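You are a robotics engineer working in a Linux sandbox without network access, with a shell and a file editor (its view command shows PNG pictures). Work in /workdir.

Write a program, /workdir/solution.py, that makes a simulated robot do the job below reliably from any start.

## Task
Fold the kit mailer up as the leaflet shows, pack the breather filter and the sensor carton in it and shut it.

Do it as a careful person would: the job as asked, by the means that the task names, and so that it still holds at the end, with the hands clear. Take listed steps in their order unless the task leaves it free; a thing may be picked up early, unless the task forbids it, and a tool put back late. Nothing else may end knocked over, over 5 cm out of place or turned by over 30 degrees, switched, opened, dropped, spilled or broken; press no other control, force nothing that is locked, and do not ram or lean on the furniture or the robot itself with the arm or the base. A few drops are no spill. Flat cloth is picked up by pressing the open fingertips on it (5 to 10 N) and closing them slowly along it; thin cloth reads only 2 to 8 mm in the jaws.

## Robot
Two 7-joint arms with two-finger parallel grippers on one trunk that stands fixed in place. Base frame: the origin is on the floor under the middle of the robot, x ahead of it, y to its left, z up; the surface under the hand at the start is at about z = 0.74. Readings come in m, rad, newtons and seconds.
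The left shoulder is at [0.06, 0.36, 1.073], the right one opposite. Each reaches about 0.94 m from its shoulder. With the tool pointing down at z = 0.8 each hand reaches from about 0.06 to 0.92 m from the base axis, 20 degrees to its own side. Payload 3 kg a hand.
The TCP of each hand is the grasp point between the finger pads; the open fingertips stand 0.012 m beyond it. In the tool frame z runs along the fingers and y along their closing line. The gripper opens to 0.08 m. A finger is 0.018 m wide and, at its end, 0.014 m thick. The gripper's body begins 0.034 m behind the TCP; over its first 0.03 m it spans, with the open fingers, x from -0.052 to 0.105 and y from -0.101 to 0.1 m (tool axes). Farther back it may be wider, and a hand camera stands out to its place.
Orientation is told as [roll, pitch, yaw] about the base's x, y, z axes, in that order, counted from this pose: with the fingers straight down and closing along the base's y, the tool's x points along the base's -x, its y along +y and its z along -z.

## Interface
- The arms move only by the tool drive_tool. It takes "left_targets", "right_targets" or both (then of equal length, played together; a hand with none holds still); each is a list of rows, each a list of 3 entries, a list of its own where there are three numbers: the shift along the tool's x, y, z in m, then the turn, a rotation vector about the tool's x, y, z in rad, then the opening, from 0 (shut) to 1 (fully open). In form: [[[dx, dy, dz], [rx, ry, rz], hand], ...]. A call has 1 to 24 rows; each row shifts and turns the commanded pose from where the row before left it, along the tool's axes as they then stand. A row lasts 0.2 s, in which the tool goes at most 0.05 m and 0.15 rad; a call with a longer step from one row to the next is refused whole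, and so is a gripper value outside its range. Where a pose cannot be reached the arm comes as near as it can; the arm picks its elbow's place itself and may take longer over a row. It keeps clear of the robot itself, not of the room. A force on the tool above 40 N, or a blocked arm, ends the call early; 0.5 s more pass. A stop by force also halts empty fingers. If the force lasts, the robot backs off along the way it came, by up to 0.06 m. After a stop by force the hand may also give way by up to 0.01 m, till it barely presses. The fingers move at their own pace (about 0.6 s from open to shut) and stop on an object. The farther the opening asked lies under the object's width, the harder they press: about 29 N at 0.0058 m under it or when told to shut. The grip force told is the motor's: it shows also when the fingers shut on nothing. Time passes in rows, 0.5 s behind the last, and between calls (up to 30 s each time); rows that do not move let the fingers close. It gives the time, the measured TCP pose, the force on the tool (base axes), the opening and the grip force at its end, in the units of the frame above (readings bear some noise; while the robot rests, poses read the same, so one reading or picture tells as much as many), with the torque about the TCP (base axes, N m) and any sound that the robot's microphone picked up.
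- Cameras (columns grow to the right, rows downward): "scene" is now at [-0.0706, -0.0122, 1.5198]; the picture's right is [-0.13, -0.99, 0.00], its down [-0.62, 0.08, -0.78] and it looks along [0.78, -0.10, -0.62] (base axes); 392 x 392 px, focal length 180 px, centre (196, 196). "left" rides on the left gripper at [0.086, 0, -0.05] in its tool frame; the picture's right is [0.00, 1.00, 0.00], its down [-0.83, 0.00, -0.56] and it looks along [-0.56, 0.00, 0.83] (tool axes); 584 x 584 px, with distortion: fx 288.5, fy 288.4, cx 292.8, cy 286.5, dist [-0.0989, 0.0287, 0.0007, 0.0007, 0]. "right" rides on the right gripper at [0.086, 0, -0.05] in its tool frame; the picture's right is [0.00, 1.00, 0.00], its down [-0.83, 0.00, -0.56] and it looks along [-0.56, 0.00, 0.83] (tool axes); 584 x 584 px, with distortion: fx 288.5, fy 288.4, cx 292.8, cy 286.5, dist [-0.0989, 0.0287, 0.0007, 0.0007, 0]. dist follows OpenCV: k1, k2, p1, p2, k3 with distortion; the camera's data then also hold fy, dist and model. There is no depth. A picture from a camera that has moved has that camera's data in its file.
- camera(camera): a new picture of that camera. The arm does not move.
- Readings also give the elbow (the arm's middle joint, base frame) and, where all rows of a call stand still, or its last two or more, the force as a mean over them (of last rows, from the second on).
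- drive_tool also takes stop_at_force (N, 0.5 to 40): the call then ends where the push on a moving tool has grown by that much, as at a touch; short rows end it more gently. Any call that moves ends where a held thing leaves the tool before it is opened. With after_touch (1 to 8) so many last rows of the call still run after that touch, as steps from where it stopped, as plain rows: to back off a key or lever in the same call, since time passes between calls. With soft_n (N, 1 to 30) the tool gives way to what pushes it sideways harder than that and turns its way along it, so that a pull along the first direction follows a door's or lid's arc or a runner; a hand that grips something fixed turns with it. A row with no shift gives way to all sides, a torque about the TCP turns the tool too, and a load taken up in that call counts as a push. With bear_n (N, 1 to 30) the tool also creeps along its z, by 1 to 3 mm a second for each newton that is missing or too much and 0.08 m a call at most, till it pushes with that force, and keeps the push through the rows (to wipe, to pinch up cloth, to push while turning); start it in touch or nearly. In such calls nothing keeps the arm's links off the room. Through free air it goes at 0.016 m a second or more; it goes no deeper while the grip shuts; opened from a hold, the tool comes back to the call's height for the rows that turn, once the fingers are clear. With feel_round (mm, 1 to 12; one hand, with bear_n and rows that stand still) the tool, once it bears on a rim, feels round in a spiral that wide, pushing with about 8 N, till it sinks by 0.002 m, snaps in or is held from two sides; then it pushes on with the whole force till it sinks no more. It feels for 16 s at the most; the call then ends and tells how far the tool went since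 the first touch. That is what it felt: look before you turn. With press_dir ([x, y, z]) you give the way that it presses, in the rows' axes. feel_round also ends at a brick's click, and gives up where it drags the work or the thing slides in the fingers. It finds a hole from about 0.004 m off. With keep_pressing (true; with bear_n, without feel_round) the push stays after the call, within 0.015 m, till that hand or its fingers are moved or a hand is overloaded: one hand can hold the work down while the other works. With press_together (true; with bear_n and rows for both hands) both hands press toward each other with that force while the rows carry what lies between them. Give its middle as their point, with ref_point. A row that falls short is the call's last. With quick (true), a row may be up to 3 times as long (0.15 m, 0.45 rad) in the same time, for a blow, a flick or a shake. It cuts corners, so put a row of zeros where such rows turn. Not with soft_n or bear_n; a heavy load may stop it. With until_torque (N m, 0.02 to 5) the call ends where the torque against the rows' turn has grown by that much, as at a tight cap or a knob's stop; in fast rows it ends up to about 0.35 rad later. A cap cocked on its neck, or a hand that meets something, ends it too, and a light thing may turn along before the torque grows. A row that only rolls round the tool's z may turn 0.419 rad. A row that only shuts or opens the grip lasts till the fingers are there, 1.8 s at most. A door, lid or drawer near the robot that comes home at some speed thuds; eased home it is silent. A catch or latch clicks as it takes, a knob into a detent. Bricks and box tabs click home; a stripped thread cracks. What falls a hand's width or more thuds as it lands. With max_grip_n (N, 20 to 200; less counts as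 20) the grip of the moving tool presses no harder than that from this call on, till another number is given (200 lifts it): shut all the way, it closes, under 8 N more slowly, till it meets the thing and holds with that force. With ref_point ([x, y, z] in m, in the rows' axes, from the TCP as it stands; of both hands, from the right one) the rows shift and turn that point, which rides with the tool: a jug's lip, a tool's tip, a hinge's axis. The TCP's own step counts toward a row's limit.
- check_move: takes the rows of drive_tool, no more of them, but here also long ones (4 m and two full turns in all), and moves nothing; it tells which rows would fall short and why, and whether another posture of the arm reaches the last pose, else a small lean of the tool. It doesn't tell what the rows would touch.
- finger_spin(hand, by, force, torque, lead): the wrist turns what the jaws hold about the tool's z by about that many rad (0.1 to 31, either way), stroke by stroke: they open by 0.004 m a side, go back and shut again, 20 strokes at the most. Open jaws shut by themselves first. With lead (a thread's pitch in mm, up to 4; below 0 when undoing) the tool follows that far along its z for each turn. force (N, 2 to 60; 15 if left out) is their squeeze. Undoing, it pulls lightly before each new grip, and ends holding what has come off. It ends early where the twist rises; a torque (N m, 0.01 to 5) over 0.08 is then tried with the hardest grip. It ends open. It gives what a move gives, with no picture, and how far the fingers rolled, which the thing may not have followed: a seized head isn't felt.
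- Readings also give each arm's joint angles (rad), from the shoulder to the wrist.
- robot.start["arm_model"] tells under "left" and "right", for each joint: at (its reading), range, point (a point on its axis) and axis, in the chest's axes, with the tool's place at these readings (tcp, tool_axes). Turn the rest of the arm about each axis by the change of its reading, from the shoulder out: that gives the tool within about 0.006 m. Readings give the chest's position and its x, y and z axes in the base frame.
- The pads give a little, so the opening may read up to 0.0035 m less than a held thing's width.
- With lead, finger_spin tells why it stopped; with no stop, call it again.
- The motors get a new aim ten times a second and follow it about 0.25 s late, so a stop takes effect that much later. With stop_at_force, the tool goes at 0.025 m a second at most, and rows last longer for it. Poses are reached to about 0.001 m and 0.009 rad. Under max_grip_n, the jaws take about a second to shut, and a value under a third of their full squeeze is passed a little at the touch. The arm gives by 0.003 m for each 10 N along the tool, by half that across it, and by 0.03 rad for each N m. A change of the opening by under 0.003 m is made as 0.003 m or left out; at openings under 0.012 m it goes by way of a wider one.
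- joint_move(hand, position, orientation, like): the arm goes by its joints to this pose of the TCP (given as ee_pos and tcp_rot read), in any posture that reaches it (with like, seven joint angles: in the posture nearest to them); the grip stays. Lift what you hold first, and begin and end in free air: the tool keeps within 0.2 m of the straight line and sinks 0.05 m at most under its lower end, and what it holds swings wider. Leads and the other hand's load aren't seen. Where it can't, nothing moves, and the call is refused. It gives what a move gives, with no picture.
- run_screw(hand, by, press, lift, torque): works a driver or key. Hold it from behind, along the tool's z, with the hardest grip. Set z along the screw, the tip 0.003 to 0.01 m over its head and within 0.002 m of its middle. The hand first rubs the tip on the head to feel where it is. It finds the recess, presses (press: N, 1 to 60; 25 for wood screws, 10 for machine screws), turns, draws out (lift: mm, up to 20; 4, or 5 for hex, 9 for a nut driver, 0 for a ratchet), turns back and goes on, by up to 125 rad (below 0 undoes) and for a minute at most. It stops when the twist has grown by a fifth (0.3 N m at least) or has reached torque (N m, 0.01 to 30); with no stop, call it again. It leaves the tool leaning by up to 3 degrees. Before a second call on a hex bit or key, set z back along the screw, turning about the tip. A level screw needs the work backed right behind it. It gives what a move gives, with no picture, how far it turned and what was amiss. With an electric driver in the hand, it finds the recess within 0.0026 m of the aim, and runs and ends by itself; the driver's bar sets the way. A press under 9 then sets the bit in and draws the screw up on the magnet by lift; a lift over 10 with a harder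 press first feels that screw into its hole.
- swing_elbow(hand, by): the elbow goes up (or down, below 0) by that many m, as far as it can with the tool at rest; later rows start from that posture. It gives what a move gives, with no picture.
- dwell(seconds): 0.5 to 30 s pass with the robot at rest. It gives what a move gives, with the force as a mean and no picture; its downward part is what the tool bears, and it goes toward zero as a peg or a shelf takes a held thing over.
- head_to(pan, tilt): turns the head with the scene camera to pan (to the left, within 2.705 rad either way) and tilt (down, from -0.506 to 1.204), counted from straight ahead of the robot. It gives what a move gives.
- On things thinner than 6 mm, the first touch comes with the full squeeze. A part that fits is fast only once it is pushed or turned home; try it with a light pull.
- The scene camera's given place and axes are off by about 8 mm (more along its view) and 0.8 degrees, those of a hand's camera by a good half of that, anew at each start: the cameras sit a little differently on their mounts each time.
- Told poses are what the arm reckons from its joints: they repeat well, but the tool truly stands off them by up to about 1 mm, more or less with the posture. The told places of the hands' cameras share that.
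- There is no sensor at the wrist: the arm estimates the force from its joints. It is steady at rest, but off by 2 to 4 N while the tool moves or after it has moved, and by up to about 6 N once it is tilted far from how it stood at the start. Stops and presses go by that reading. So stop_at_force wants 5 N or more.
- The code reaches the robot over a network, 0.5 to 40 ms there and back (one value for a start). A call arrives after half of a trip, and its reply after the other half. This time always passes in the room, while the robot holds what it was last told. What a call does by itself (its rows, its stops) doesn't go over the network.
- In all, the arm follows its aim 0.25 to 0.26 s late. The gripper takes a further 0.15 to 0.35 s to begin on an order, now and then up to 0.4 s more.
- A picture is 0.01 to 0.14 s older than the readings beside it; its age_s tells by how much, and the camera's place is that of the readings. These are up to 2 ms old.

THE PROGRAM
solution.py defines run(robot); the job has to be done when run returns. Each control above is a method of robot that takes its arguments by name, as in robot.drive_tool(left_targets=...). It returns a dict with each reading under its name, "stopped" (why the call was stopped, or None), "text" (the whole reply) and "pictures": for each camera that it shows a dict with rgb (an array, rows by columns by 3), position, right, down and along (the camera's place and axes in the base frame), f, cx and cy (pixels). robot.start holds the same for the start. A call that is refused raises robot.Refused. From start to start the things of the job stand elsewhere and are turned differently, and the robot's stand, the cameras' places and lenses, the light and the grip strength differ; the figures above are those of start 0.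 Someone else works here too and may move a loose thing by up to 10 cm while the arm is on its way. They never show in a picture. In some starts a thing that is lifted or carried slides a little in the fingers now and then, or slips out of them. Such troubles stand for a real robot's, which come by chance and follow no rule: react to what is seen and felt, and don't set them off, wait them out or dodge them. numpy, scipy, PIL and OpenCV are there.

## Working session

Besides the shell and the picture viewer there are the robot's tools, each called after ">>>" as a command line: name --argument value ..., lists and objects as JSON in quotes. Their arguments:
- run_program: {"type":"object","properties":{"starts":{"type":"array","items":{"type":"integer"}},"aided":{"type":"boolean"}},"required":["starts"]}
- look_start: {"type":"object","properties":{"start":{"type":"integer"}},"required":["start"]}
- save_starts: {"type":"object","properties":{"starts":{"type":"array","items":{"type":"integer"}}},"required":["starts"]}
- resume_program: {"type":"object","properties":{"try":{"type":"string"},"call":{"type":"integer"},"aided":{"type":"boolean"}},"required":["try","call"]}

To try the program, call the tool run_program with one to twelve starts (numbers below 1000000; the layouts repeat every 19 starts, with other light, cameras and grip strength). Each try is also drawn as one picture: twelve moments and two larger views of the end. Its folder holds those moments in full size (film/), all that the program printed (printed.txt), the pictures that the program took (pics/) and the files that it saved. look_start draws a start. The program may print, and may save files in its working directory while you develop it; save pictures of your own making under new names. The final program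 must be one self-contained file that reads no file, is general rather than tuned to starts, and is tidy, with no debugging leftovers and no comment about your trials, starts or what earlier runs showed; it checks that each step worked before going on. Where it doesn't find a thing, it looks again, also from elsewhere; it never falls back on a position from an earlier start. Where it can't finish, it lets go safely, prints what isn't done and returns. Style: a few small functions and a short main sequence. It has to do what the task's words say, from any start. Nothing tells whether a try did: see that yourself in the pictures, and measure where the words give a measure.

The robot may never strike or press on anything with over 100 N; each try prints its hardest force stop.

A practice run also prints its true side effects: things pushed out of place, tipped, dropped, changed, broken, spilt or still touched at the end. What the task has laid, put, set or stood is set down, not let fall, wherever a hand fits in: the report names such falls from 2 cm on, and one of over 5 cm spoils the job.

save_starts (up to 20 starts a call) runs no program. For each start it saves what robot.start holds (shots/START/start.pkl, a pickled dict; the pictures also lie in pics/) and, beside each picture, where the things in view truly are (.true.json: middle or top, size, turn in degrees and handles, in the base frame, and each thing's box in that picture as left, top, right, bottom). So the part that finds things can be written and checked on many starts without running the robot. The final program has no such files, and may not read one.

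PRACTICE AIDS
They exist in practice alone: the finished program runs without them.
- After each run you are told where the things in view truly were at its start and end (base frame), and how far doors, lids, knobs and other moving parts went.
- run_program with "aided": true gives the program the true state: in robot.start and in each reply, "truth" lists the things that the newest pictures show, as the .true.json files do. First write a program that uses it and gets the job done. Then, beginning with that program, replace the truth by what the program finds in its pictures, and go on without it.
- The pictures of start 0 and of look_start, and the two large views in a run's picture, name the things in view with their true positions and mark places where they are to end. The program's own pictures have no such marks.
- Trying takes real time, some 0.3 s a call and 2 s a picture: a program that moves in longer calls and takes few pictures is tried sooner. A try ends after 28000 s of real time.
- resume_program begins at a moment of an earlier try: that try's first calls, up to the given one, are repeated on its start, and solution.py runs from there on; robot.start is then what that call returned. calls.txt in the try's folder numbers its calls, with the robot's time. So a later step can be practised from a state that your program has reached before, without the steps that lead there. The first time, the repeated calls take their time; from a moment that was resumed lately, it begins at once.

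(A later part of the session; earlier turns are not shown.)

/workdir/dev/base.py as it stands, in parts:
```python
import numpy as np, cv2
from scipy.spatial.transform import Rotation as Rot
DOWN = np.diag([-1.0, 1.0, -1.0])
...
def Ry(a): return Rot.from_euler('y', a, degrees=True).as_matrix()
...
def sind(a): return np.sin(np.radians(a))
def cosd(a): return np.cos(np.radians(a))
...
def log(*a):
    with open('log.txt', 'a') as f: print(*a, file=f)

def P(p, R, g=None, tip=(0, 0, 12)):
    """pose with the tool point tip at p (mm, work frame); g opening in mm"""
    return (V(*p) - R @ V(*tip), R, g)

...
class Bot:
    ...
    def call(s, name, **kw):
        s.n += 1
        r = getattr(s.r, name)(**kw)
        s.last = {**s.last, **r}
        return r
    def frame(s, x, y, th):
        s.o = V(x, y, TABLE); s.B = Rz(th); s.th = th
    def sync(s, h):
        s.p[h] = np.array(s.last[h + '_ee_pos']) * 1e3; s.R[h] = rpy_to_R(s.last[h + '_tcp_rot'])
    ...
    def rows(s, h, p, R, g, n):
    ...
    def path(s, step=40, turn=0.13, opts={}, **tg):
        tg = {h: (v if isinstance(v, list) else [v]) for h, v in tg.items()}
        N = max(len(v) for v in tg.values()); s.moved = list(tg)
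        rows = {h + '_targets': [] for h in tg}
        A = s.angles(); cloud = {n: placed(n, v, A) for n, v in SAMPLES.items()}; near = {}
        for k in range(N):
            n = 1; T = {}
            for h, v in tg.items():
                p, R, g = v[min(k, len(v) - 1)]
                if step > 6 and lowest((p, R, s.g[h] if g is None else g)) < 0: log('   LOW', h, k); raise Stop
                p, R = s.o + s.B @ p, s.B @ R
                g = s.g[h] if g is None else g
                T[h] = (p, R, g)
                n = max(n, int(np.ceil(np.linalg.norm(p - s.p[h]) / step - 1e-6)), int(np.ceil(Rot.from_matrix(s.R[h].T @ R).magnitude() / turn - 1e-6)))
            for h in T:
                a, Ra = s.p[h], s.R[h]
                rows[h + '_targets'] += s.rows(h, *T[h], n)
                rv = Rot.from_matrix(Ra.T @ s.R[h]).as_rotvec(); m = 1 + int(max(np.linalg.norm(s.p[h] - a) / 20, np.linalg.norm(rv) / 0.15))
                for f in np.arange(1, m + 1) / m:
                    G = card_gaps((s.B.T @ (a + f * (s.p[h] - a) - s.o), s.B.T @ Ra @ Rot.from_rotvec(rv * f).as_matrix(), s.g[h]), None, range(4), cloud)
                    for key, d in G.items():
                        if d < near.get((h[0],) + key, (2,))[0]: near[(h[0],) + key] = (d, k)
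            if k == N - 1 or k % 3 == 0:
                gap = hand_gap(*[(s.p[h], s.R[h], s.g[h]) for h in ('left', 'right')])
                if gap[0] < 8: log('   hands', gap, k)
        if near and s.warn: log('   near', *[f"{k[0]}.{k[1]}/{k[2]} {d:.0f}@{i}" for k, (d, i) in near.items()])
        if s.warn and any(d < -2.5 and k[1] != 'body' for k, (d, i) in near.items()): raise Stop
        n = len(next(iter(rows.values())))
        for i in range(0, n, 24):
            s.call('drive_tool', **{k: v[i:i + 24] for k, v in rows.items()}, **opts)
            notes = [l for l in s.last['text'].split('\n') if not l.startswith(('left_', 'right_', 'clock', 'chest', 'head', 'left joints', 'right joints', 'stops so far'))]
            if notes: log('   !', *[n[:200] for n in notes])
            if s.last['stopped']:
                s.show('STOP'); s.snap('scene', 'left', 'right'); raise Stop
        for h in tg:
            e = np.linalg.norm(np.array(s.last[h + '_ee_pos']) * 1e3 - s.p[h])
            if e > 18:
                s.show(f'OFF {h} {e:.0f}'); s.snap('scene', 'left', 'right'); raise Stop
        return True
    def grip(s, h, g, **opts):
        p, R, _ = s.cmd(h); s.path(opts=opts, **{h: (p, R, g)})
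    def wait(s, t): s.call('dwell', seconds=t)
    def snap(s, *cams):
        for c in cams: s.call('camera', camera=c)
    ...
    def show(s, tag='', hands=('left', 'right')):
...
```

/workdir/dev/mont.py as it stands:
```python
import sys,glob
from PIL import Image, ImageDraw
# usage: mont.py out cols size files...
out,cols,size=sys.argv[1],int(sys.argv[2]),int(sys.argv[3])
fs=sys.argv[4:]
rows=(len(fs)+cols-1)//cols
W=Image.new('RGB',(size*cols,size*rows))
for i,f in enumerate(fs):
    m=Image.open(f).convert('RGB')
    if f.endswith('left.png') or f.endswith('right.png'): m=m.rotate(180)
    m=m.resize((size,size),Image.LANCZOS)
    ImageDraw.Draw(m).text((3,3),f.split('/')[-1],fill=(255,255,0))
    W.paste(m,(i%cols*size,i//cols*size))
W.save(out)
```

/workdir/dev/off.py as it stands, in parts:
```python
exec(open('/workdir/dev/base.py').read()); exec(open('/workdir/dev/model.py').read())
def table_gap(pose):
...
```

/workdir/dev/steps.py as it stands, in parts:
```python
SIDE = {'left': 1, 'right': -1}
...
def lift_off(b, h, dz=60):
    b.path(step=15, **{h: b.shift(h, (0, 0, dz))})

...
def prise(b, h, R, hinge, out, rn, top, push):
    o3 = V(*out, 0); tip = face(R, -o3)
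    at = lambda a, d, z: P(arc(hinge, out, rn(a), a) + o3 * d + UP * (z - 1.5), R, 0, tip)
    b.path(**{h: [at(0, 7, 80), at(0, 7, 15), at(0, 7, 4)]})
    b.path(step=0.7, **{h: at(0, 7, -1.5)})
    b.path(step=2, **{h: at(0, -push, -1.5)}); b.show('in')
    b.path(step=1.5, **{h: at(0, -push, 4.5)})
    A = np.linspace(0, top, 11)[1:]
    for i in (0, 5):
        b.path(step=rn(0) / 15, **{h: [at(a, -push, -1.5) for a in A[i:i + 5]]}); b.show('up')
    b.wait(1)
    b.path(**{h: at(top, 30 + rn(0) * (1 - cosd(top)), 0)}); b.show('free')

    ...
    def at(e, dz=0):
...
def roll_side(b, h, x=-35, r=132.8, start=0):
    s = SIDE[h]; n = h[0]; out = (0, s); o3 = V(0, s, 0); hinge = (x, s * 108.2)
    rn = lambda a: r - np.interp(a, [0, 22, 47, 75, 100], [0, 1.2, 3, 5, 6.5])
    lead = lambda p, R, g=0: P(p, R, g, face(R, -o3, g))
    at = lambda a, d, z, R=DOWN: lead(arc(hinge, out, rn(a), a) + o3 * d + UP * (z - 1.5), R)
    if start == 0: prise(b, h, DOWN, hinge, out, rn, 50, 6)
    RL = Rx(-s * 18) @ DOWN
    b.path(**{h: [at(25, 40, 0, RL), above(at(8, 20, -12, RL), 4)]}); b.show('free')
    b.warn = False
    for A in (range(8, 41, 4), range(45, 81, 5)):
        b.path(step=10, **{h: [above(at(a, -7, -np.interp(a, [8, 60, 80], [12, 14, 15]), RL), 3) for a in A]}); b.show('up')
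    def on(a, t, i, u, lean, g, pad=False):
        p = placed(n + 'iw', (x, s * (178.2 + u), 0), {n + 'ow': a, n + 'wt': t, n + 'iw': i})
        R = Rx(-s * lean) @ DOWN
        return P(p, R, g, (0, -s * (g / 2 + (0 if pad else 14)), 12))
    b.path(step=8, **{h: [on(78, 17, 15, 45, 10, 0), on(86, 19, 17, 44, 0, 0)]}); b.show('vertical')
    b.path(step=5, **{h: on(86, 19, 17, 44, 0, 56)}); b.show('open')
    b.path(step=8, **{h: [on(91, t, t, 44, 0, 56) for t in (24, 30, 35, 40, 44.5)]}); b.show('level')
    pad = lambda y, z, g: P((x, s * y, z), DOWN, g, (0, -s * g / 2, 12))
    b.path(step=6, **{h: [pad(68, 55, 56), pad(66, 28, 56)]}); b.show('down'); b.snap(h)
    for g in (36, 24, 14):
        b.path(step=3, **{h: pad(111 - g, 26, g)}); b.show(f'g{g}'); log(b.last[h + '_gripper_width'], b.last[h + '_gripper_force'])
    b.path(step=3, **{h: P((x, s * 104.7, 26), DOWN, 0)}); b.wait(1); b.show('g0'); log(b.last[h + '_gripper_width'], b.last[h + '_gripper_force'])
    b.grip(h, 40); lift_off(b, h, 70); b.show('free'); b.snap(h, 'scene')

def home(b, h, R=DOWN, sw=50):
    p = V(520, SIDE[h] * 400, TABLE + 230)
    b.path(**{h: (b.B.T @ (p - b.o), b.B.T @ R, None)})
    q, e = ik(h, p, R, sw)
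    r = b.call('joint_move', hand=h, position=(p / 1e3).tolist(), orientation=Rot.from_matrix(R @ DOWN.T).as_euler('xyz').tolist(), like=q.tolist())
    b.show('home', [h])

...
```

```bash
cd /workdir; python3 - <<'E'
import re
s=open('dev/base.py').read()
old=s[s.index("        n = len(next(iter(rows.values())))\n"):s.index("        for h in tg:\n            e = np.linalg.norm")]
new='''        n = len(next(iter(rows.values()))); i = 0; stops = 0
        while i < n:
            s.call('drive_tool', **{k: v[i:i + 24] for k, v in rows.items()}, **opts)
            notes = [l for l in s.last['text'].split('\\n') if not l.startswith(('left_', 'right_', 'clock', 'chest', 'head', 'left joints', 'right joints', 'stops so far'))]
            if notes: log('   !', *[n[:200] for n in notes])
            if not s.last['stopped']: i += 24; continue
            stops += 1; s.moved = ['left', 'right']; s.show('STOP'); s.moved = list(tg)
            if 'stop_at_force' in opts:
                for h in tg: s.sync(h)
                return False
            m = re.search(r'in row (\\d+)', s.last['text'])
            if stops > 2 or not m: s.snap('scene', 'left', 'right'); raise Stop
            i += int(m.group(1)) - 1; rest = {h: track[h][i:] for h in tg}; far = 1
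            for h in tg:
                s.sync(h); far = max(far, int(np.ceil(np.linalg.norm(rest[h][0][0] - s.p[h]) / step)), int(np.ceil(Rot.from_matrix(s.R[h].T @ rest[h][0][1]).magnitude() / turn)))
            for h in tg:
                track[h] = [rest[h][0]] * (far - 1) + rest[h]
                rows[h + '_targets'] = s.rows(h, *rest[h][0], far) + sum((s.rows(h, *t, 1) for t in rest[h][1:]), [])
            i = 0; n = len(track[h])
'''
s=s.replace(old,new)
s=s.replace("import numpy as np, cv2","import re, numpy as np, cv2")
s=s.replace("        rows = {h + '_targets': [] for h in tg}\n","        rows = {h + '_targets': [] for h in tg}; track = {h: [] for h in tg}\n")
s=s.replace("""                rv = Rot.from_matrix(Ra.T @ s.R[h]).as_rotvec(); m""","""                track[h] += [(a + (s.p[h] - a) * f, Ra @ Rot.from_rotvec(Rot.from_matrix(Ra.T @ s.R[h]).as_rotvec() * f).as_matrix(), s.g[h]) for f in np.arange(1, n + 1) / n]
                rv = Rot.from_matrix(Ra.T @ s.R[h]).as_rotvec(); m""")
open('dev/base.py','w').write(s)
s=open('dev/steps.py').read()
s=s.replace("""    b.path(**{h: [at(0, 7, 80), at(0, 7, 15), at(0, 7, 4)]})
    b.path(step=0.7, **{h: at(0, 7, -1.5)})
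    b.path(step=2, **{h: at(0, -push, -1.5)}); b.show('in')""","""    b.path(**{h: [at(0, 7, 80), at(0, 7, 15), at(0, 7, 3)]}); b.show('near')
    b.path(step=0.3, **{h: at(0, 7, -1.5)}); b.show('table')
    b.path(step=2, **{h: at(0, -push, -1.5)}); b.show('in')""")
open('dev/steps.py','w').write(s)
E
cat > dev/e17.py <<'E'
def main(b):
    b.frame(522, 13, 0); b.p['right'][2] -= 6
    roll_side(b, 'left')
E
./mk e17
```

```text
(no output)
```

>>> resume_program --try "049_start0" --call 111 --aided true

```text
start 0: the program ran to its end; ended at 254 s after 26 calls; force stops 1, the hardest at 40 N; side effects: sk box front is still touched; picture: runs/050_start0/film.png
truly, at the start (base frame, m): kit mailer middle [0.53, 0.05, 0.741], turned -93.0 degrees; breather filter middle [0.686, 0.25, 0.76], turned 163.0 degrees; kit mailer inside top [0.534, 0.05, 0.743], turned -93.0 degrees; sensor carton middle [0.662, -0.178, 0.754], turned 0.0 degrees; kit mailer right back ear middle [0.62, -0.089, 0.741], turned to 0.0 degrees (shut 90.0, open 0.0); kit mailer right inner wall middle [0.519, -0.159, 0.741], turned to 0.0 degrees (shut 90.0, open 0.0); kit mailer right wall top middle [0.521, -0.124, 0.741], turned to 0.0 degrees (shut 90.0, open 0.0); kit mailer right lid wing middle [0.72, -0.08, 0.741], turned to 0.0 degrees (shut 90.0, open 0.0); kit mailer right outer wall middle [0.523, -0.09, 0.741], turned to 0.0 degrees (shut 90.0, open 0.0); kit mailer left front ear middle [0.44, 0.19, 0.741], turned to -0.0 degrees (shut 90.0, open 0.0); kit mailer left outer wall middle [0.537, 0.19, 0.741], turned to 0.0 degrees (shut 90.0, open 0.0); kit mailer left wall top middle [0.538, 0.225, 0.741], turned to 0.0 degrees (shut 90.0,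 open 0.0); kit mailer left inner wall middle [0.54, 0.259, 0.741], turned to 0.0 degrees (shut 90.0, open 0.0); kit mailer back wall middle [0.628, 0.045, 0.741], turned to -0.0 degrees (shut 90.0, open 0.0); kit mailer right front ear middle [0.426, -0.08, 0.741], turned to -0.0 degrees (shut 90.0, open 0.0); kit mailer lid middle [0.724, 0.041, 0.741], turned to -0.0 degrees (shut 90.0, open 0.0)
truly, at the end (base frame, m): kit mailer middle [0.522, 0.014, 0.742], turned -90.0 degrees; breather filter middle [0.686, 0.25, 0.76], turned 163.0 degrees; kit mailer inside top [0.526, 0.014, 0.743], turned -90.0 degrees; sensor carton middle [0.662, -0.178, 0.754], turned 0.0 degrees; kit mailer left inner wall middle [0.522, 0.117, 0.81], turned to 76.6 degrees (shut 90.0, open 0.0); kit mailer right front ear middle [0.446, -0.12, 0.772], turned to -16.5 degrees (shut 90.0, open 0.0); kit mailer left wall top middle [0.522, 0.148, 0.802], turned to 30.6 degrees (shut 90.0, open 0.0); kit mailer left front ear middle [0.485, 0.119, 0.772], turned to 90.0 degrees (shut 90.0, open 0.0); kit mailer front wall middle [0.455, 0.014, 0.773], turned to 89.7 degrees (shut 90.0, open 0.0); kit mailer left outer wall middle [0.522, 0.135, 0.77], turned to 64.9 degrees (shut 90.0, open 0.0); kit mailer left lid wing middle [0.575, 0.124, 0.869], turned to 55.8 degrees (shut 90.0, open 0.0); kit mailer left back ear middle [0.564, 0.12, 0.776], turned to 87.3 degrees (shut 90.0, open 0.0); kit mailer right outer wall middle [0.521, -0.126, 0.742], turned to 0.6 degrees (shut 90.0, open 0.0); kit mailer right wall top middle [0.521, -0.161, 0.742], turned to -0.1 degrees (shut 90.0, open 0.0); kit mailer lid middle [0.594, 0.013, 0.869], turned to 13.1 degrees (shut 90.0, open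 0.0); kit mailer right inner wall middle [0.521, -0.196, 0.743], turned to 0.2 degrees (shut 90.0, open 0.0)
truly, parts that move: kit mailer right back ear turns from 90 (shut) to 0 (open) degrees: 0 at the start, -24.5 to 0 on the way, -18.8 at the end; kit mailer right inner wall turns from 90 (shut) to 0 (open) degrees: 0 at the start, 0 to 0.3 on the way, 0.2 at the end; kit mailer right wall top turns from 90 (shut) to 0 (open) degrees: 0 at the start, -0.1 to 0 on the way, -0.1 at the end; kit mailer right lid wing turns from 90 (shut) to 0 (open) degrees: 0 at the start, -0.1 to 0.1 on the way, -0.1 at the end; kit mailer right outer wall turns from 90 (shut) to 0 (open) degrees: 0 at the start, -0.4 to 0.8 on the way, 0.6 at the end; kit mailer left front ear turns from 90 (shut) to 0 (open) degrees: -0 at the start, -15.5 to 166.9 on the way, 90 at the end; kit mailer left outer wall turns from 90 (shut) to 0 (open) degrees: 0 at the start, 0 to 90.5 on the way, 64.9 at the end; kit mailer left wall top turns from 90 (shut) to 0 (open) degrees: 0 at the start, 0 to 56.2 on the way, 30.6 at the end
```

```bash
cd /workdir; ./lg
```

```text
runs/050_start0
1/211s near bw=92 fw=90 lbe=88 lid=16 rbe=-24 rfe=-16 | [-1.  1.  2.] 0 t0 | l [-34.9 261.9   2.5] F[-0. -2. -1.] sw48 q-1.5,0.8,1.1
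2/214s table  | [-1.  1.  2.] 0 t0 | l [-34.5 261.8   0.2] F[-1. -1.  5.] sw48 q-1.5,0.8,1.1
   ! stopped in row 4 (left hand): the force on the tool passed its limit at 40 N (the readings are from after the stop); the commanded pose is now the measured one
3/216s STOP  | [0. 0. 2.] 0 t0 | l [-35.1 259.9   0.7] F[-0. -0.  1.] sw48 q-1.5,0.8,1.1 | r [-67.6 -74.2  43.2] F[ 0. -1.  0.] sw39 q-1.2,0.4,-0.2
4/217s in  | [ 0. -2.  2.] 0 t0 | l [-34.2 253.2   0.4] F[-2. 14.  9.] sw48 q-1.5,0.8,1.2
6/221s up liw=15 low=6 lwt=24 | [ 0. -1.  2.] 0 t0 | l [-34.2 235.   54.2] F[1. 4. 0.] sw47 q-1.3,0.8,1.1
7/224s up low=28 lwt=33 | [-1.  0.  2.] 0 t0 | l [-34.9 198.5  97.7] F[-0.  2. -1.] sw47 q-1.2,0.9,1.1
9/227s free bw=92 fw=90 lid=16 liw=2 low=7 lwt=12 rbe=-24 rfe=-16 | [-1.  1.  2.] 0 t0 | l [-35.  281.2  98.8] F[-0. -1. -1.] sw48 q-1.2,0.9,1.0
10/229s free bw=91 fw=90 lbe=88 lid=16 liw=2 low=7 lwt=12 rbe=-24 rfe=-16 | [-1.  1.  2.] 0 t0 | l [-34.8 270.6   8.3] F[ 1. -0. -0.] sw57 q-1.4,0.6,0.8
11/232s up liw=9 low=26 lwt=24 | [0. 1. 2.] 0 t0 | l [-34.8 213.3  65.3] F[ 0.  1. -0.] sw58 q-1.3,0.7,1.0
12/236s up bw=69 lid=10 liw=12 llw=69 low=63 lwt=32 rbe=-17 | [ 1. -1.  2.] -1 t1 | l [-34.5 135.8 106.1] F[-0.  4.  1.] sw58 q-1.2,0.7,1.1
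13/237s vertical bw=68 lid=14 llw=118 low=82 lwt=30 rbe=-15 | [ 1. -1.  2.] -1 t1 | l [-34.7 101.3 110. ] F[0. 2. 4.] sw49 q-1.2,1.0,1.3
14/239s open bw=74 liw=9 llw=62 low=88 lwt=24 | [0. 1. 1.] 0 t0 | l [-35.7 129.3 108.5] F[-0. -1.  1.] sw49 q-1.2,1.0,1.2
15/242s level bw=77 lbe=98 liw=30 low=90 lwt=56 rbe=-19 | [0. 0. 1.] 0 t0 | l [-34.9  98.8  72. ] F[1. 2. 3.] sw49 q-1.2,0.9,1.3
16/244s down lbe=92 liw=99 lwt=32 | [0. 0. 1.] 0 t0 | l [-34.1  89.1  32.8] F[ 1. -3. 11.] sw50 q-1.3,0.9,1.4
18/245s g36 lfe=93 liw=108 low=89 lwt=31 | [-1.  1.  1.] 0 t0 | l [-34.7  90.1  31. ] F[-2.  3. 11.] sw50 q-1.3,0.9,1.4
0.0414 23.7
19/246s g24 liw=112 lwt=32 | [-1.  1.  1.] 0 t0 | l [-34.8  93.2  31. ] F[ 0. -6. 11.] sw50 q-1.3,0.9,1.4
0.0348 25.8
20/248s g14 bw=80 liw=114 lwt=39 | [-1.  3.  1.] 0 t0 | l [-35.5  99.1  30.7] F[-1. -5. 11.] sw50 q-1.3,0.9,1.4
0.0275 23.2
22/251s g0 bw=82 lfe=90 lid=13 liw=121 lwt=52 | [-1.  1.  2.] 0 t0 | l [-34.8 103.4  27.7] F[-1.  2.  3.] sw50 q-1.3,0.9,1.4
0.0128 19.3
24/254s free bw=81 fw=90 lfe=90 lid=13 liw=77 llw=56 low=65 lwt=31 rbe=-19 rfe=-16 | [0. 1. 2.] 0 t0 | l [-34.7 103.6  95.6] F[ 0.  0. -1.] sw49 q-1.2,0.9,1.3
```

```bash
cd /workdir; ls runs/050_start0/pics runs/050_start0/film; cd runs/050_start0/pics; python3 /workdir/dev/mont.py /workdir/pics/m.png 3 520 $(ls *.png | tail -3)
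```

```text
runs/050_start0/film:
00_129s.png
01_136s.png
02_152s.png
03_163s.png
04_172s.png
05_183s.png
06_209s.png
07_209s.png
08_221s.png
09_236s.png
10_254s.png
11_254s.png

runs/050_start0/pics:
146_scene.json
146_scene.png
165_left.json
165_left.png
174_left.json
174_left.png
175_scene.json
175_scene.png
```

View /workdir/pics/m.png

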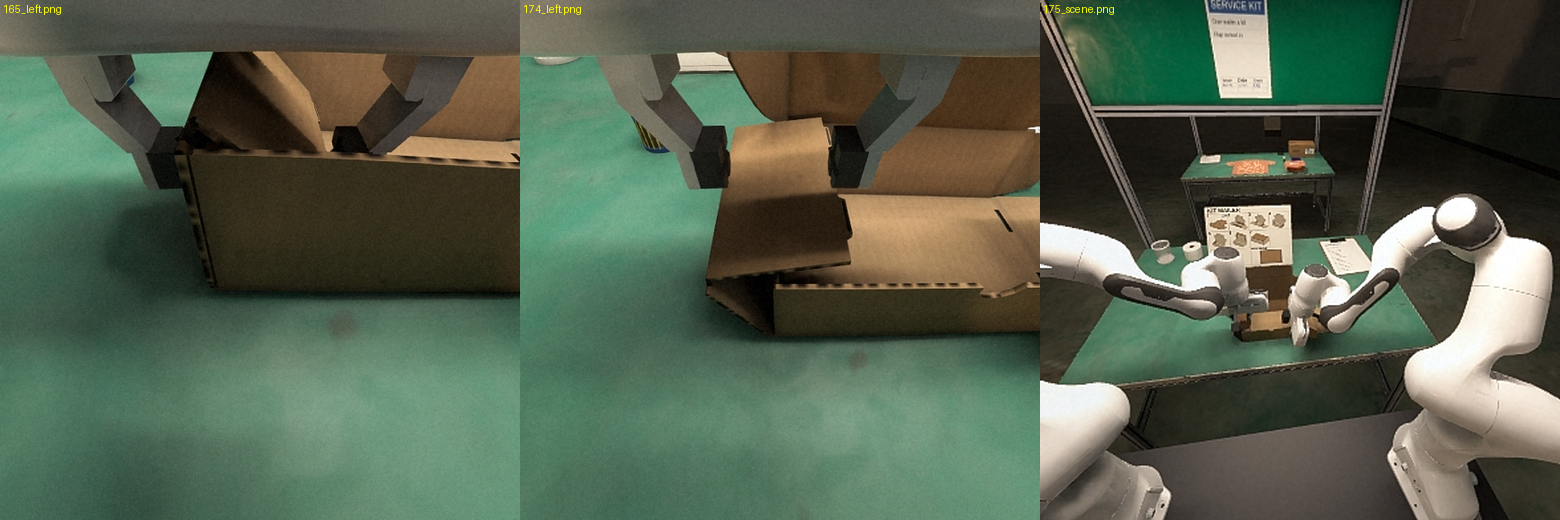

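```bash
cd /workdir; python3 - <<'E'
s=open('dev/base.py').read()
s=s.replace("""            i += int(m.group(1)) - 1;""","""            for h in s.p:
                if h not in tg:
                    want = s.p[h], s.R[h]; s.sync(h); s.call('drive_tool', **{h + '_targets': s.rows(h, *want, s.g[h], 3)})
            i += int(m.group(1)) - 1;""")
open('dev/base.py','w').write(s)
s=open('dev/steps.py').read()
s=s.replace("""    b.path(step=2, **{h: at(0, -push, -1.5)}); b.show('in')""","""    b.path(step=1, **{h: [at(0, 7, -0.3), at(0, -push, -0.3)]}); b.show('in')""")
old=s[s.index("    b.path(step=6, **{h: [pad(68, 55, 56)"):s.index("def home(")]
new='''    b.path(step=6, **{h: [pad(68, 55, 56), pad(66, 30, 56)]}); b.show('down')
    for g, z in ((40, 28), (30, 22), (22, 18), (16, 16)):
        b.path(step=2, **{h: pad(111 - g, z, g)}); b.show(f'g{g}'); log(b.last[h + '_gripper_width'], b.last[h + '_gripper_force'])
    b.path(step=3, **{h: P((x, s * 104.7, 16), DOWN, 0)}); b.wait(1); b.show('g0'); log(b.last[h + '_gripper_width'], b.last[h + '_gripper_force']); b.snap(h)
    b.grip(h, 40); lift_off(b, h, 70); b.show('free'); b.snap(h, 'scene')

def set_back(b, h, a=72, lean=24):
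    s = SIDE[h]
    at = lambda a, t, g, dz=0: P((66.4 + 30 * cosd(a) - 45 * sind(a), s * 105, 1.5 + 30 * sind(a) + 45 * cosd(a) + dz), Ry(t) @ DOWN, g)
    b.path(**{h: [P((0, s * 200, 130), DOWN, 44), at(a, 0, 44, 50), at(a, 0, 44)]})
    b.grip(h, 0); b.show('ear pinched'); log(b.last[h + '_gripper_width'])
    b.warn = False
    b.path(step=4, **{h: [at((a + 90) / 2, 0, 0), at(90, 0, 0, -3)]}); b.show('pulled')
    for t in (lean / 2, lean):
        b.path(turn=0.05, **{h: at(90, t, 0, -3)}); b.show('leaned')
    b.wait(1)
    b.path(turn=0.05, **{h: at(90, 0, 0, -3)}); b.show('upright'); b.grip(h, 30); lift_off(b, h, 70); b.show('free')
    b.warn = True

'''
s=s.replace(old,new)
open('dev/steps.py','w').write(s)
E
cat > dev/e17.py <<'E'
def main(b):
    b.frame(522, 13, 0); b.p['right'][2] -= 6
    set_back(b, 'left')
    b.path(left=P((-35, 250, 130), DOWN, 0)); b.snap('scene')
    roll_side(b, 'left')
E
./mk e17
```

```text
(no output)
```

>>> resume_program --try "049_start0" --call 106 --aided true

```text
start 0: the program ran to its end; ended at 196 s after 0 calls; force stops 0; side effects: sk box front is still touched; picture: runs/051_start0/film.png
truly, at the start (base frame, m): kit mailer middle [0.53, 0.05, 0.741], turned -93.0 degrees; breather filter middle [0.686, 0.25, 0.76], turned 163.0 degrees; kit mailer inside top [0.534, 0.05, 0.743], turned -93.0 degrees; sensor carton middle [0.662, -0.178, 0.754], turned 0.0 degrees; kit mailer right back ear middle [0.62, -0.089, 0.741], turned to 0.0 degrees (shut 90.0, open 0.0); kit mailer right inner wall middle [0.519, -0.159, 0.741], turned to 0.0 degrees (shut 90.0, open 0.0); kit mailer right wall top middle [0.521, -0.124, 0.741], turned to 0.0 degrees (shut 90.0, open 0.0); kit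 mailer right lid wing middle [0.72, -0.08, 0.741], turned to 0.0 degrees (shut 90.0, open 0.0); kit mailer right outer wall middle [0.523, -0.09, 0.741], turned to 0.0 degrees (shut 90.0, open 0.0); kit mailer left front ear middle [0.44, 0.19, 0.741], turned to -0.0 degrees (shut 90.0, open 0.0); kit mailer left outer wall middle [0.537, 0.19, 0.741], turned to 0.0 degrees (shut 90.0, open 0.0); kit mailer left wall top middle [0.538, 0.225, 0.741], turned to 0.0 degrees (shut 90.0, open 0.0); kit mailer left inner wall middle [0.54, 0.259, 0.741], turned to 0.0 degrees (shut 90.0, open 0.0); kit mailer back wall middle [0.628, 0.045, 0.741], turned to -0.0 degrees (shut 90.0, open 0.0); kit mailer right front ear middle [0.426, -0.08, 0.741], turned to -0.0 degrees (shut 90.0, open 0.0); kit mailer lid middle [0.724, 0.041, 0.741], turned to -0.0 degrees (shut 90.0, open 0.0)
truly, at the end (base frame, m): kit mailer middle [0.522, 0.014, 0.742], turned -90.0 degrees; kit mailer inside top [0.526, 0.014, 0.743], turned -90.0 degrees; kit mailer right front ear middle [0.445, -0.119, 0.772], turned to -16.5 degrees (shut 90.0, open 0.0); kit mailer left lid wing middle [0.599, 0.134, 0.87], turned to -0.4 degrees (shut 90.0, open 0.0); kit mailer left back ear middle [0.566, 0.119, 0.777], turned to 88.5 degrees (shut 90.0, open 0.0); kit mailer front wall middle [0.455, 0.014, 0.773], turned to 89.8 degrees (shut 90.0, open 0.0); kit mailer left outer wall middle [0.523, 0.154, 0.742], turned to 0.1 degrees (shut 90.0, open 0.0); kit mailer left front ear middle [0.486, 0.117, 0.772], turned to 92.6 degrees (shut 90.0, open 0.0); kit mailer right outer wall middle [0.521, -0.126, 0.742], turned to 0.2 degrees (shut 90.0, open 0.0); kit mailer left inner wall middle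 [0.523, 0.223, 0.742], turned to -0.0 degrees (shut 90.0, open 0.0); kit mailer right wall top middle [0.52, -0.161, 0.742], turned to -0.1 degrees (shut 90.0, open 0.0); kit mailer lid middle [0.598, 0.013, 0.868], turned to 14.4 degrees (shut 90.0, open 0.0); kit mailer right inner wall middle [0.52, -0.196, 0.742], turned to 0.2 degrees (shut 90.0, open 0.0); kit mailer back wall middle [0.594, 0.013, 0.773], turned to 78.4 degrees (shut 90.0, open 0.0); kit mailer right back ear middle [0.605, -0.119, 0.769], turned to -23.6 degrees (shut 90.0, open 0.0); kit mailer right lid wing middle [0.597, -0.108, 0.87], turned to -0.1 degrees (shut 90.0, open 0.0)
truly, parts that move: kit mailer right back ear turns from 90 (shut) to 0 (open) degrees: 0 at the start, -24.5 to 0 on the way, -23.6 at the end; kit mailer right inner wall turns from 90 (shut) to 0 (open) degrees: 0 at the start, 0 to 0.3 on the way, 0.2 at the end; kit mailer right wall top turns from 90 (shut) to 0 (open) degrees: 0 at the start, -0.1 to 0 on the way, -0.1 at the end; kit mailer right lid wing turns from 90 (shut) to 0 (open) degrees: 0 at the start, -0.1 to 0.1 on the way, -0.1 at the end; kit mailer right outer wall turns from 90 (shut) to 0 (open) degrees: 0 at the start, -0.4 to 0.2 on the way, 0.2 at the end; kit mailer left front ear turns from 90 (shut) to 0 (open) degrees: -0 at the start, -15.5 to 166.9 on the way, 92.6 at the end; kit mailer left outer wall turns from 90 (shut) to 0 (open) degrees: 0 at the start, 0 to 0.3 on the way, 0.1 at the end; kit mailer left wall top turns from 90 (shut) to 0 (open) degrees: 0 at the start, 0 to 0.1 on the way, 0.1 at the end
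```

```bash
cd /workdir; ./lg
```

```text
runs/051_start0
   near l.link/tf -3@1 l.link/lid -3@2 l.link/llw -3@2
```

```bash
cd /workdir; python3 - <<'E'
s=open('dev/steps.py').read()
s=s.replace("def set_back(b, h, a=72, lean=24):","def set_back(b, h, a=78, lean=24):")
s=s.replace("""    b.path(**{h: [P((0, s * 200, 130), DOWN, 44), at(a, 0, 44, 50), at(a, 0, 44)]})
    b.grip(h, 0); b.show('ear pinched'); log(b.last[h + '_gripper_width'])
    b.warn = False
""","""    b.warn = False
    b.path(**{h: [P((-10, s * 150, 110), DOWN, 44), P((0, s * 105, 80), DOWN, 44), at(a, -6, 44, 10), at(a, -6, 44)]})
    b.grip(h, 0); b.show('ear pinched'); log(b.last[h + '_gripper_width'])
""")
s=s.replace("b.grip(h, 30); lift_off(b, h, 70); b.show('free')\n    b.warn = True\n\n","b.grip(h, 30); lift_off(b, h, 70); b.show('free')\n    b.warn = True\n\n")
open('dev/steps.py','w').write(s)
E
./mk e17
```

```text
(no output)
```

>>> resume_program --try "049_start0" --call 106 --aided true

```text
start 0: the program ran to its end; ended at 260 s after 37 calls; force stops 0; side effects: sk box front is still touched; picture: runs/052_start0/film.png
truly, at the start (base frame, m): kit mailer middle [0.53, 0.05, 0.741], turned -93.0 degrees; breather filter middle [0.686, 0.25, 0.76], turned 163.0 degrees; kit mailer inside top [0.534, 0.05, 0.743], turned -93.0 degrees; sensor carton middle [0.662, -0.178, 0.754], turned 0.0 degrees; kit mailer right back ear middle [0.62, -0.089, 0.741], turned to 0.0 degrees (shut 90.0, open 0.0); kit mailer right inner wall middle [0.519, -0.159, 0.741], turned to 0.0 degrees (shut 90.0, open 0.0); kit mailer right wall top middle [0.521, -0.124, 0.741], turned to 0.0 degrees (shut 90.0, open 0.0); kit mailer right lid wing middle [0.72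, -0.08, 0.741], turned to 0.0 degrees (shut 90.0, open 0.0); kit mailer right outer wall middle [0.523, -0.09, 0.741], turned to 0.0 degrees (shut 90.0, open 0.0); kit mailer left front ear middle [0.44, 0.19, 0.741], turned to -0.0 degrees (shut 90.0, open 0.0); kit mailer left outer wall middle [0.537, 0.19, 0.741], turned to 0.0 degrees (shut 90.0, open 0.0); kit mailer left wall top middle [0.538, 0.225, 0.741], turned to 0.0 degrees (shut 90.0, open 0.0); kit mailer left inner wall middle [0.54, 0.259, 0.741], turned to 0.0 degrees (shut 90.0, open 0.0); kit mailer back wall middle [0.628, 0.045, 0.741], turned to -0.0 degrees (shut 90.0, open 0.0); kit mailer right front ear middle [0.426, -0.08, 0.741], turned to -0.0 degrees (shut 90.0, open 0.0); kit mailer lid middle [0.724, 0.041, 0.741], turned to -0.0 degrees (shut 90.0, open 0.0)
truly, at the end (base frame, m): kit mailer middle [0.522, 0.013, 0.742], turned -90.0 degrees; breather filter middle [0.686, 0.25, 0.76], turned 163.0 degrees; kit mailer inside top [0.526, 0.013, 0.743], turned -90.0 degrees; kit mailer left inner wall middle [0.523, 0.13, 0.81], turned to 46.5 degrees (shut 90.0, open 0.0); kit mailer right front ear middle [0.446, -0.12, 0.772], turned to -16.5 degrees (shut 90.0, open 0.0); kit mailer left front ear middle [0.486, 0.119, 0.772], turned to 89.0 degrees (shut 90.0, open 0.0); kit mailer left wall top middle [0.523, 0.16, 0.794], turned to 56.9 degrees (shut 90.0, open 0.0); kit mailer front wall middle [0.455, 0.013, 0.773], turned to 89.7 degrees (shut 90.0, open 0.0); kit mailer left outer wall middle [0.523, 0.141, 0.766], turned to 51.4 degrees (shut 90.0, open 0.0); kit mailer left back ear middle [0.56, 0.119, 0.773], turned to 88.5 degrees (shut 90.0, open 0.0); kit mailer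 right outer wall middle [0.521, -0.127, 0.742], turned to 0.1 degrees (shut 90.0, open 0.0); kit mailer left lid wing middle [0.6, 0.133, 0.87], turned to -1.5 degrees (shut 90.0, open 0.0); kit mailer right wall top middle [0.521, -0.162, 0.742], turned to -0.1 degrees (shut 90.0, open 0.0); kit mailer lid middle [0.599, 0.013, 0.869], turned to -4.7 degrees (shut 90.0, open 0.0); kit mailer back wall middle [0.59, 0.013, 0.773], turned to 87.8 degrees (shut 90.0, open 0.0); kit mailer right inner wall middle [0.521, -0.196, 0.742], turned to 0.2 degrees (shut 90.0, open 0.0)
truly, parts that move: kit mailer right back ear turns from 90 (shut) to 0 (open) degrees: 0 at the start, 0 to 0 on the way, 0 at the end; kit mailer right inner wall turns from 90 (shut) to 0 (open) degrees: 0 at the start, 0 to 0.2 on the way, 0.2 at the end; kit mailer right wall top turns from 90 (shut) to 0 (open) degrees: 0 at the start, -0.1 to 0 on the way, -0.1 at the end; kit mailer right lid wing turns from 90 (shut) to 0 (open) degrees: 0 at the start, -0.1 to 0 on the way, -0.1 at the end; kit mailer right outer wall turns from 90 (shut) to 0 (open) degrees: 0 at the start, 0 to 0.2 on the way, 0.1 at the end; kit mailer left front ear turns from 90 (shut) to 0 (open) degrees: -0 at the start, -0 to 92.6 on the way, 89 at the end; kit mailer left outer wall turns from 90 (shut) to 0 (open) degrees: 0 at the start, 0 to 90.4 on the way, 51.4 at the end; kit mailer left wall top turns from 90 (shut) to 0 (open) degrees: 0 at the start, 0 to 99.4 on the way, 56.9 at the end
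```

```bash
cd /workdir; ./lg
```

```text
runs/052_start0
2/200s ear pinched bw=78 fw=90 lbe=90 lfe=93 lid=14 rfe=-16 | [0. 1. 2.] 0 t0 | l [ 28.9 104.2  41.2] F[-2. -0. -1.] sw56 q-1.5,1.0,1.3 l.l6/tf=18
0.0029
3/201s pulled bw=84 lid=4 | [0. 1. 1.] 0 t0 | l [ 23.  104.1  36.2] F[-1.  1. 15.] sw58 q-1.4,1.0,1.3 l.l6/tf=18
4/203s leaned bw=80 lid=-10 | [0. 1. 1.] 0 t0 | l [ 23.7 103.8  38.9] F[-5.  3. 23.] sw61 q-1.2,1.2,1.1
5/204s leaned bw=75 lid=-25 | [0. 1. 2.] 0 t0 | l [ 25.6 104.2  41.8] F[-5.  4. 31.] sw64 q-1.0,1.3,1.0
7/208s upright bw=91 lid=-16 | [2. 0. 2.] -1 t1 | l [ 19.7 103.2  29.2] F[-5. -3.  0.] sw58 q-1.4,1.0,1.3
9/212s free bw=88 fw=89 lbe=88 lfe=93 lid=-5 rfe=-16 | [1. 0. 2.] -1 t0 | l [ 21.8 103.8  98.2] F[1. 1. 0.] sw57 q-1.2,1.1,1.2
12/215s near  | [1. 1. 2.] 0 t0 | l [-35.3 260.3   2. ] F[ 1. -1.  0.] sw56 q-1.5,0.9,1.1
13/218s table  | [1. 1. 2.] 0 t0 | l [-34.3 260.3   0.3] F[-0. -0.  5.] sw56 q-1.5,0.9,1.1
14/222s in  | [ 1. -1.  2.] 0 t0 | l [-34.  254.1   0.5] F[ 1. 15.  5.] sw56 q-1.5,0.9,1.2
16/226s up liw=15 low=7 lwt=20 | [ 0. -2.  2.] 0 t0 | l [-34.7 235.   53.8] F[2. 4. 1.] sw56 q-1.4,1.0,1.1
17/228s up low=29 lwt=28 | [ 0. -2.  2.] 0 t0 | l [-35.1 198.4  97.4] F[-0.  1. -0.] sw56 q-1.3,1.0,1.2
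19/231s free bw=88 fw=90 lfe=92 lid=-5 liw=2 low=8 lwt=10 rfe=-16 | [ 0. -1.  2.] 0 t0 | l [-35.  281.9  98.2] F[ 0. -1. -0.] sw57 q-1.3,1.0,1.0
20/232s free bw=88 fw=90 lbe=88 lfe=92 lid=-5 liw=2 low=8 lwt=10 rfe=-16 | [ 0. -1.  2.] 0 t0 | l [-35.  270.9   7.4] F[-0. -0.  1.] sw66 q-1.5,0.8,0.9
21/235s up liw=9 low=27 lwt=20 | [ 0. -1.  2.] 0 t0 | l [-34.6 213.   65.9] F[0. 2. 0.] sw66 q-1.4,0.8,1.0
22/239s up liw=12 low=67 lwt=24 | [ 0. -1.  2.] 0 t0 | l [-35.1 135.2 106. ] F[-1.  1.  1.] sw67 q-1.3,0.9,1.2
23/241s vertical lbe=90 liw=8 low=90 lwt=19 | [ 0. -1.  2.] 0 t0 | l [-34.7 101.2 108.8] F[ 1. -1.  0.] sw59 q-1.3,1.1,1.3
24/242s open  | [0. 0. 2.] 0 t0 | l [-34.8 129.6 109.3] F[-1. -0.  0.] sw58 q-1.3,1.1,1.3
25/245s level liw=15 lwt=71 | [0. 0. 2.] 0 t0 | l [-34.6  98.5  71.3] F[ 2. -1.  0.] sw58 q-1.3,1.0,1.4
26/247s down liw=34 lwt=99 | [0. 0. 2.] 0 t0 | l [-34.1  92.4  30.5] F[ 1. -1.  2.] sw59 q-1.4,1.0,1.4
27/249s g40 liw=40 | [0. 0. 2.] 0 t0 | l [-34.9  89.7  28.2] F[ 0. -2.  1.] sw59 q-1.4,1.0,1.4
0.0398 0.9
28/250s g30 liw=54 | [0. 0. 2.] 0 t0 | l [-34.1  94.2  22.4] F[ 0. -1.  3.] sw59 q-1.4,1.0,1.4
0.0302 1.0
29/252s g22 lfe=90 liw=63 low=89 lwt=98 | [0. 0. 1.] 0 t0 | l [-33.9  97.5  21.2] F[ 1. -2.  9.] sw58 q-1.4,1.0,1.4
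0.0242 12.6
30/253s g16 liw=68 lwt=94 | [0. 0. 1.] 0 t0 | l [-34.1  98.   21.4] F[ 0. -4. 14.] sw58 q-1.5,1.0,1.4
0.0226 24.4
32/256s g0 liw=77 lwt=88 | [0. 0. 1.] 0 t0 | l [-33.9  99.2  21.5] F[ 0. -5. 13.] sw58 q-1.5,1.0,1.4
0.0205 24.1
35/260s free bw=88 fw=90 lbe=88 lfe=89 lid=-5 liw=46 low=51 lwt=57 rfe=-16 | [0. 0. 2.] 0 t0 | l [-35.2 103.1  85.1] F[ 0. -0. -0.] sw57 q-1.3,1.0,1.3
```

```bash
cd /workdir; cat > dev/e18.py <<'E'
def main(b):
    b.frame(522, 13, 0); b.p['right'][2] -= 6
    h = 'left'; s = 1; x = -35; b.warn = False
    pad = lambda y, z, g: P((x, s * y, z), DOWN, g, (0, -s * g / 2, 12))
    for g, z in ((40, 27), (30, 26), (22, 26), (16, 26)):
        b.path(step=2, **{h: pad(111 - g, z, g)}); b.show(f'g{g}'); log(b.last[h + '_gripper_width'], b.last[h + '_gripper_force'])
    b.path(step=3, **{h: P((x, s * 104.7, 26), DOWN, 0)}); b.wait(1); b.show('g0'); log(b.last[h + '_gripper_width'], b.last[h + '_gripper_force'])
    b.path(step=1, **{h: P((x, s * 104.7, 17), DOWN, 0)}); b.wait(1); b.show('pressed'); log(b.last[h + '_gripper_width'], b.last[h + '_gripper_force'])
    b.grip(h, 40); b.show('open'); lift_off(b, h, 70); b.show('free')
E
./mk e18
```

```text
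(no output)
```

>>> resume_program --try "052_start0" --call 132 --aided true

```text
start 0: the program ran to its end; ended at 262 s after 10 calls; force stops 0; side effects: sk box front is still touched; picture: runs/053_start0/film.png
truly, at the start (base frame, m): kit mailer middle [0.53, 0.05, 0.741], turned -93.0 degrees; breather filter middle [0.686, 0.25, 0.76], turned 163.0 degrees; kit mailer inside top [0.534, 0.05, 0.743], turned -93.0 degrees; sensor carton middle [0.662, -0.178, 0.754], turned 0.0 degrees; kit mailer right back ear middle [0.62, -0.089, 0.741], turned to 0.0 degrees (shut 90.0, open 0.0); kit mailer right inner wall middle [0.519, -0.159, 0.741], turned to 0.0 degrees (shut 90.0, open 0.0); kit mailer right wall top middle [0.521, -0.124, 0.741], turned to 0.0 degrees (shut 90.0, open 0.0); kit mailer right lid wing middle [0.72, -0.08, 0.741], turned to 0.0 degrees (shut 90.0, open 0.0); kit mailer right outer wall middle [0.523, -0.09, 0.741], turned to 0.0 degrees (shut 90.0, open 0.0); kit mailer left front ear middle [0.44, 0.19, 0.741], turned to -0.0 degrees (shut 90.0, open 0.0); kit mailer left outer wall middle [0.537, 0.19, 0.741], turned to 0.0 degrees (shut 90.0, open 0.0); kit mailer left wall top middle [0.538, 0.225, 0.741], turned to 0.0 degrees (shut 90.0, open 0.0); kit mailer left inner wall middle [0.54, 0.259, 0.741], turned to 0.0 degrees (shut 90.0, open 0.0); kit mailer back wall middle [0.628, 0.045, 0.741], turned to -0.0 degrees (shut 90.0, open 0.0); kit mailer right front ear middle [0.426, -0.08, 0.741], turned to -0.0 degrees (shut 90.0, open 0.0); kit mailer lid middle [0.724, 0.041, 0.741], turned to -0.0 degrees (shut 90.0, open 0.0)
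truly, at the end (base frame, m): kit mailer middle [0.522, 0.014, 0.742], turned -90.0 degrees; breather filter middle [0.686, 0.25, 0.76], turned 163.0 degrees; kit mailer inside top [0.526, 0.014, 0.743], turned -90.0 degrees; kit mailer left wall top middle [0.523, 0.119, 0.805], turned to 80.2 degrees (shut 90.0, open 0.0); kit mailer right front ear middle [0.446, -0.119, 0.772], turned to -16.5 degrees (shut 90.0, open 0.0); kit mailer left front ear middle [0.486, 0.119, 0.772], turned to 89.6 degrees (shut 90.0, open 0.0); kit mailer left inner wall middle [0.523, 0.115, 0.775], turned to 99.0 degrees (shut 90.0, open 0.0); kit mailer left outer wall middle [0.523, 0.122, 0.773], turned to 89.6 degrees (shut 90.0, open 0.0); kit mailer front wall middle [0.455, 0.014, 0.773], turned to 89.5 degrees (shut 90.0, open 0.0); kit mailer left back ear middle [0.561, 0.119, 0.773], turned to 89.6 degrees (shut 90.0, open 0.0); kit mailer right outer wall middle [0.521, -0.126, 0.742], turned to 0.1 degrees (shut 90.0, open 0.0); kit mailer left lid wing middle [0.6, 0.134, 0.871], turned to -1.4 degrees (shut 90.0, open 0.0); kit mailer right wall top middle [0.521, -0.161, 0.742], turned to -0.1 degrees (shut 90.0, open 0.0); kit mailer lid middle [0.599, 0.013, 0.869], turned to -4.1 degrees (shut 90.0, open 0.0); kit mailer back wall middle [0.59, 0.014, 0.773], turned to 87.7 degrees (shut 90.0, open 0.0); kit mailer right inner wall middle [0.521, -0.195, 0.742], turned to 0.2 degrees (shut 90.0, open 0.0)
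truly, parts that move: kit mailer right back ear turns from 90 (shut) to 0 (open) degrees: 0 at the start, 0 to 0 on the way, 0 at the end; kit mailer right inner wall turns from 90 (shut) to 0 (open) degrees: 0 at the start, 0 to 0.2 on the way, 0.2 at the end; kit mailer right wall top turns from 90 (shut) to 0 (open) degrees: 0 at the start, -0.1 to 0 on the way, -0.1 at the end; kit mailer right lid wing turns from 90 (shut) to 0 (open) degrees: 0 at the start, -0.1 to 0 on the way, -0.1 at the end; kit mailer right outer wall turns from 90 (shut) to 0 (open) degrees: 0 at the start, 0 to 0.2 on the way, 0.1 at the end; kit mailer left front ear turns from 90 (shut) to 0 (open) degrees: -0 at the start, -0 to 92.6 on the way, 89.6 at the end; kit mailer left outer wall turns from 90 (shut) to 0 (open) degrees: 0 at the start, 0 to 90.4 on the way, 89.6 at the end; kit mailer left wall top turns from 90 (shut) to 0 (open) degrees: 0 at the start, 0 to 99.4 on the way, 80.2 at the end
```

```bash
cd /workdir; ./lg
```

```text
runs/053_start0
1/249s g40 bw=88 fw=90 lbe=90 lfe=92 liw=43 low=90 lwt=99 rfe=-16 | [0. 0. 2.] 0 t0 | l [-35.1  90.8  26.9] F[ 1. -1.  2.] sw59 q-1.4,1.0,1.4
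0.0398 0.3
2/250s g30 liw=54 | [0. 0. 2.] 0 t0 | l [-35.3  95.4  25.5] F[ 0. -4.  0.] sw58 q-1.4,1.0,1.4
0.0302 0.7
3/251s g22 lfe=90 liw=63 low=89 lwt=98 | [0. 1. 2.] 0 t0 | l [-35.6  99.   25.4] F[-1. -6. -0.] sw58 q-1.4,1.0,1.4
0.0229 6.1
4/252s g16 liw=80 lwt=86 | [0. 1. 2.] 0 t0 | l [-35.7 101.4  25.7] F[-2. -6.  2.] sw58 q-1.4,1.0,1.4
0.0192 15.3
6/255s g0 liw=110 low=90 lwt=70 | [0. 1. 1.] 0 t0 | l [-35.2 105.7  26.8] F[-0.  3.  5.] sw59 q-1.4,1.0,1.4
0.0092 28.8
8/259s pressed liw=100 lwt=80 | [0. 1. 1.] 0 t0 | l [-34.9 105.3  25.7] F[-5.  7. 25.] sw59 q-1.4,1.0,1.4
0.0093 28.9
9/260s open liw=99 | [0. 1. 2.] 0 t0 | l [-34.  105.5  25.9] F[ 0.  0. -0.] sw58 q-1.4,1.0,1.4
10/262s free bw=88 fw=90 lbe=90 lfe=90 lid=-4 liw=99 low=90 lwt=80 rfe=-16 | [0. 1. 2.] 0 t0 | l [-34.7 104.9  86.1] F[ 0. -1. -1.] sw58 q-1.3,1.1,1.3
```

```bash
cd /workdir; cat > dev/e18.py <<'E'
def main(b):
    b.frame(522, 13, 0); b.p['right'][2] -= 6
    h = 'left'; s = 1; x = -35; b.warn = False
    log(b.last['text'][-900:]); log(list(b.last))
    b.path(step=3, **{h: P((x, s * 104.7, 24), DOWN, 30)})
    for z in (20, 17, 14):
        b.path(step=1, **{h: P((x, s * 104.7, z), DOWN, 30)}); b.show('pressed')
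    lift_off(b, h, 70); b.show('free'); b.snap(h)
E
./mk e18
```

```text
(no output)
```

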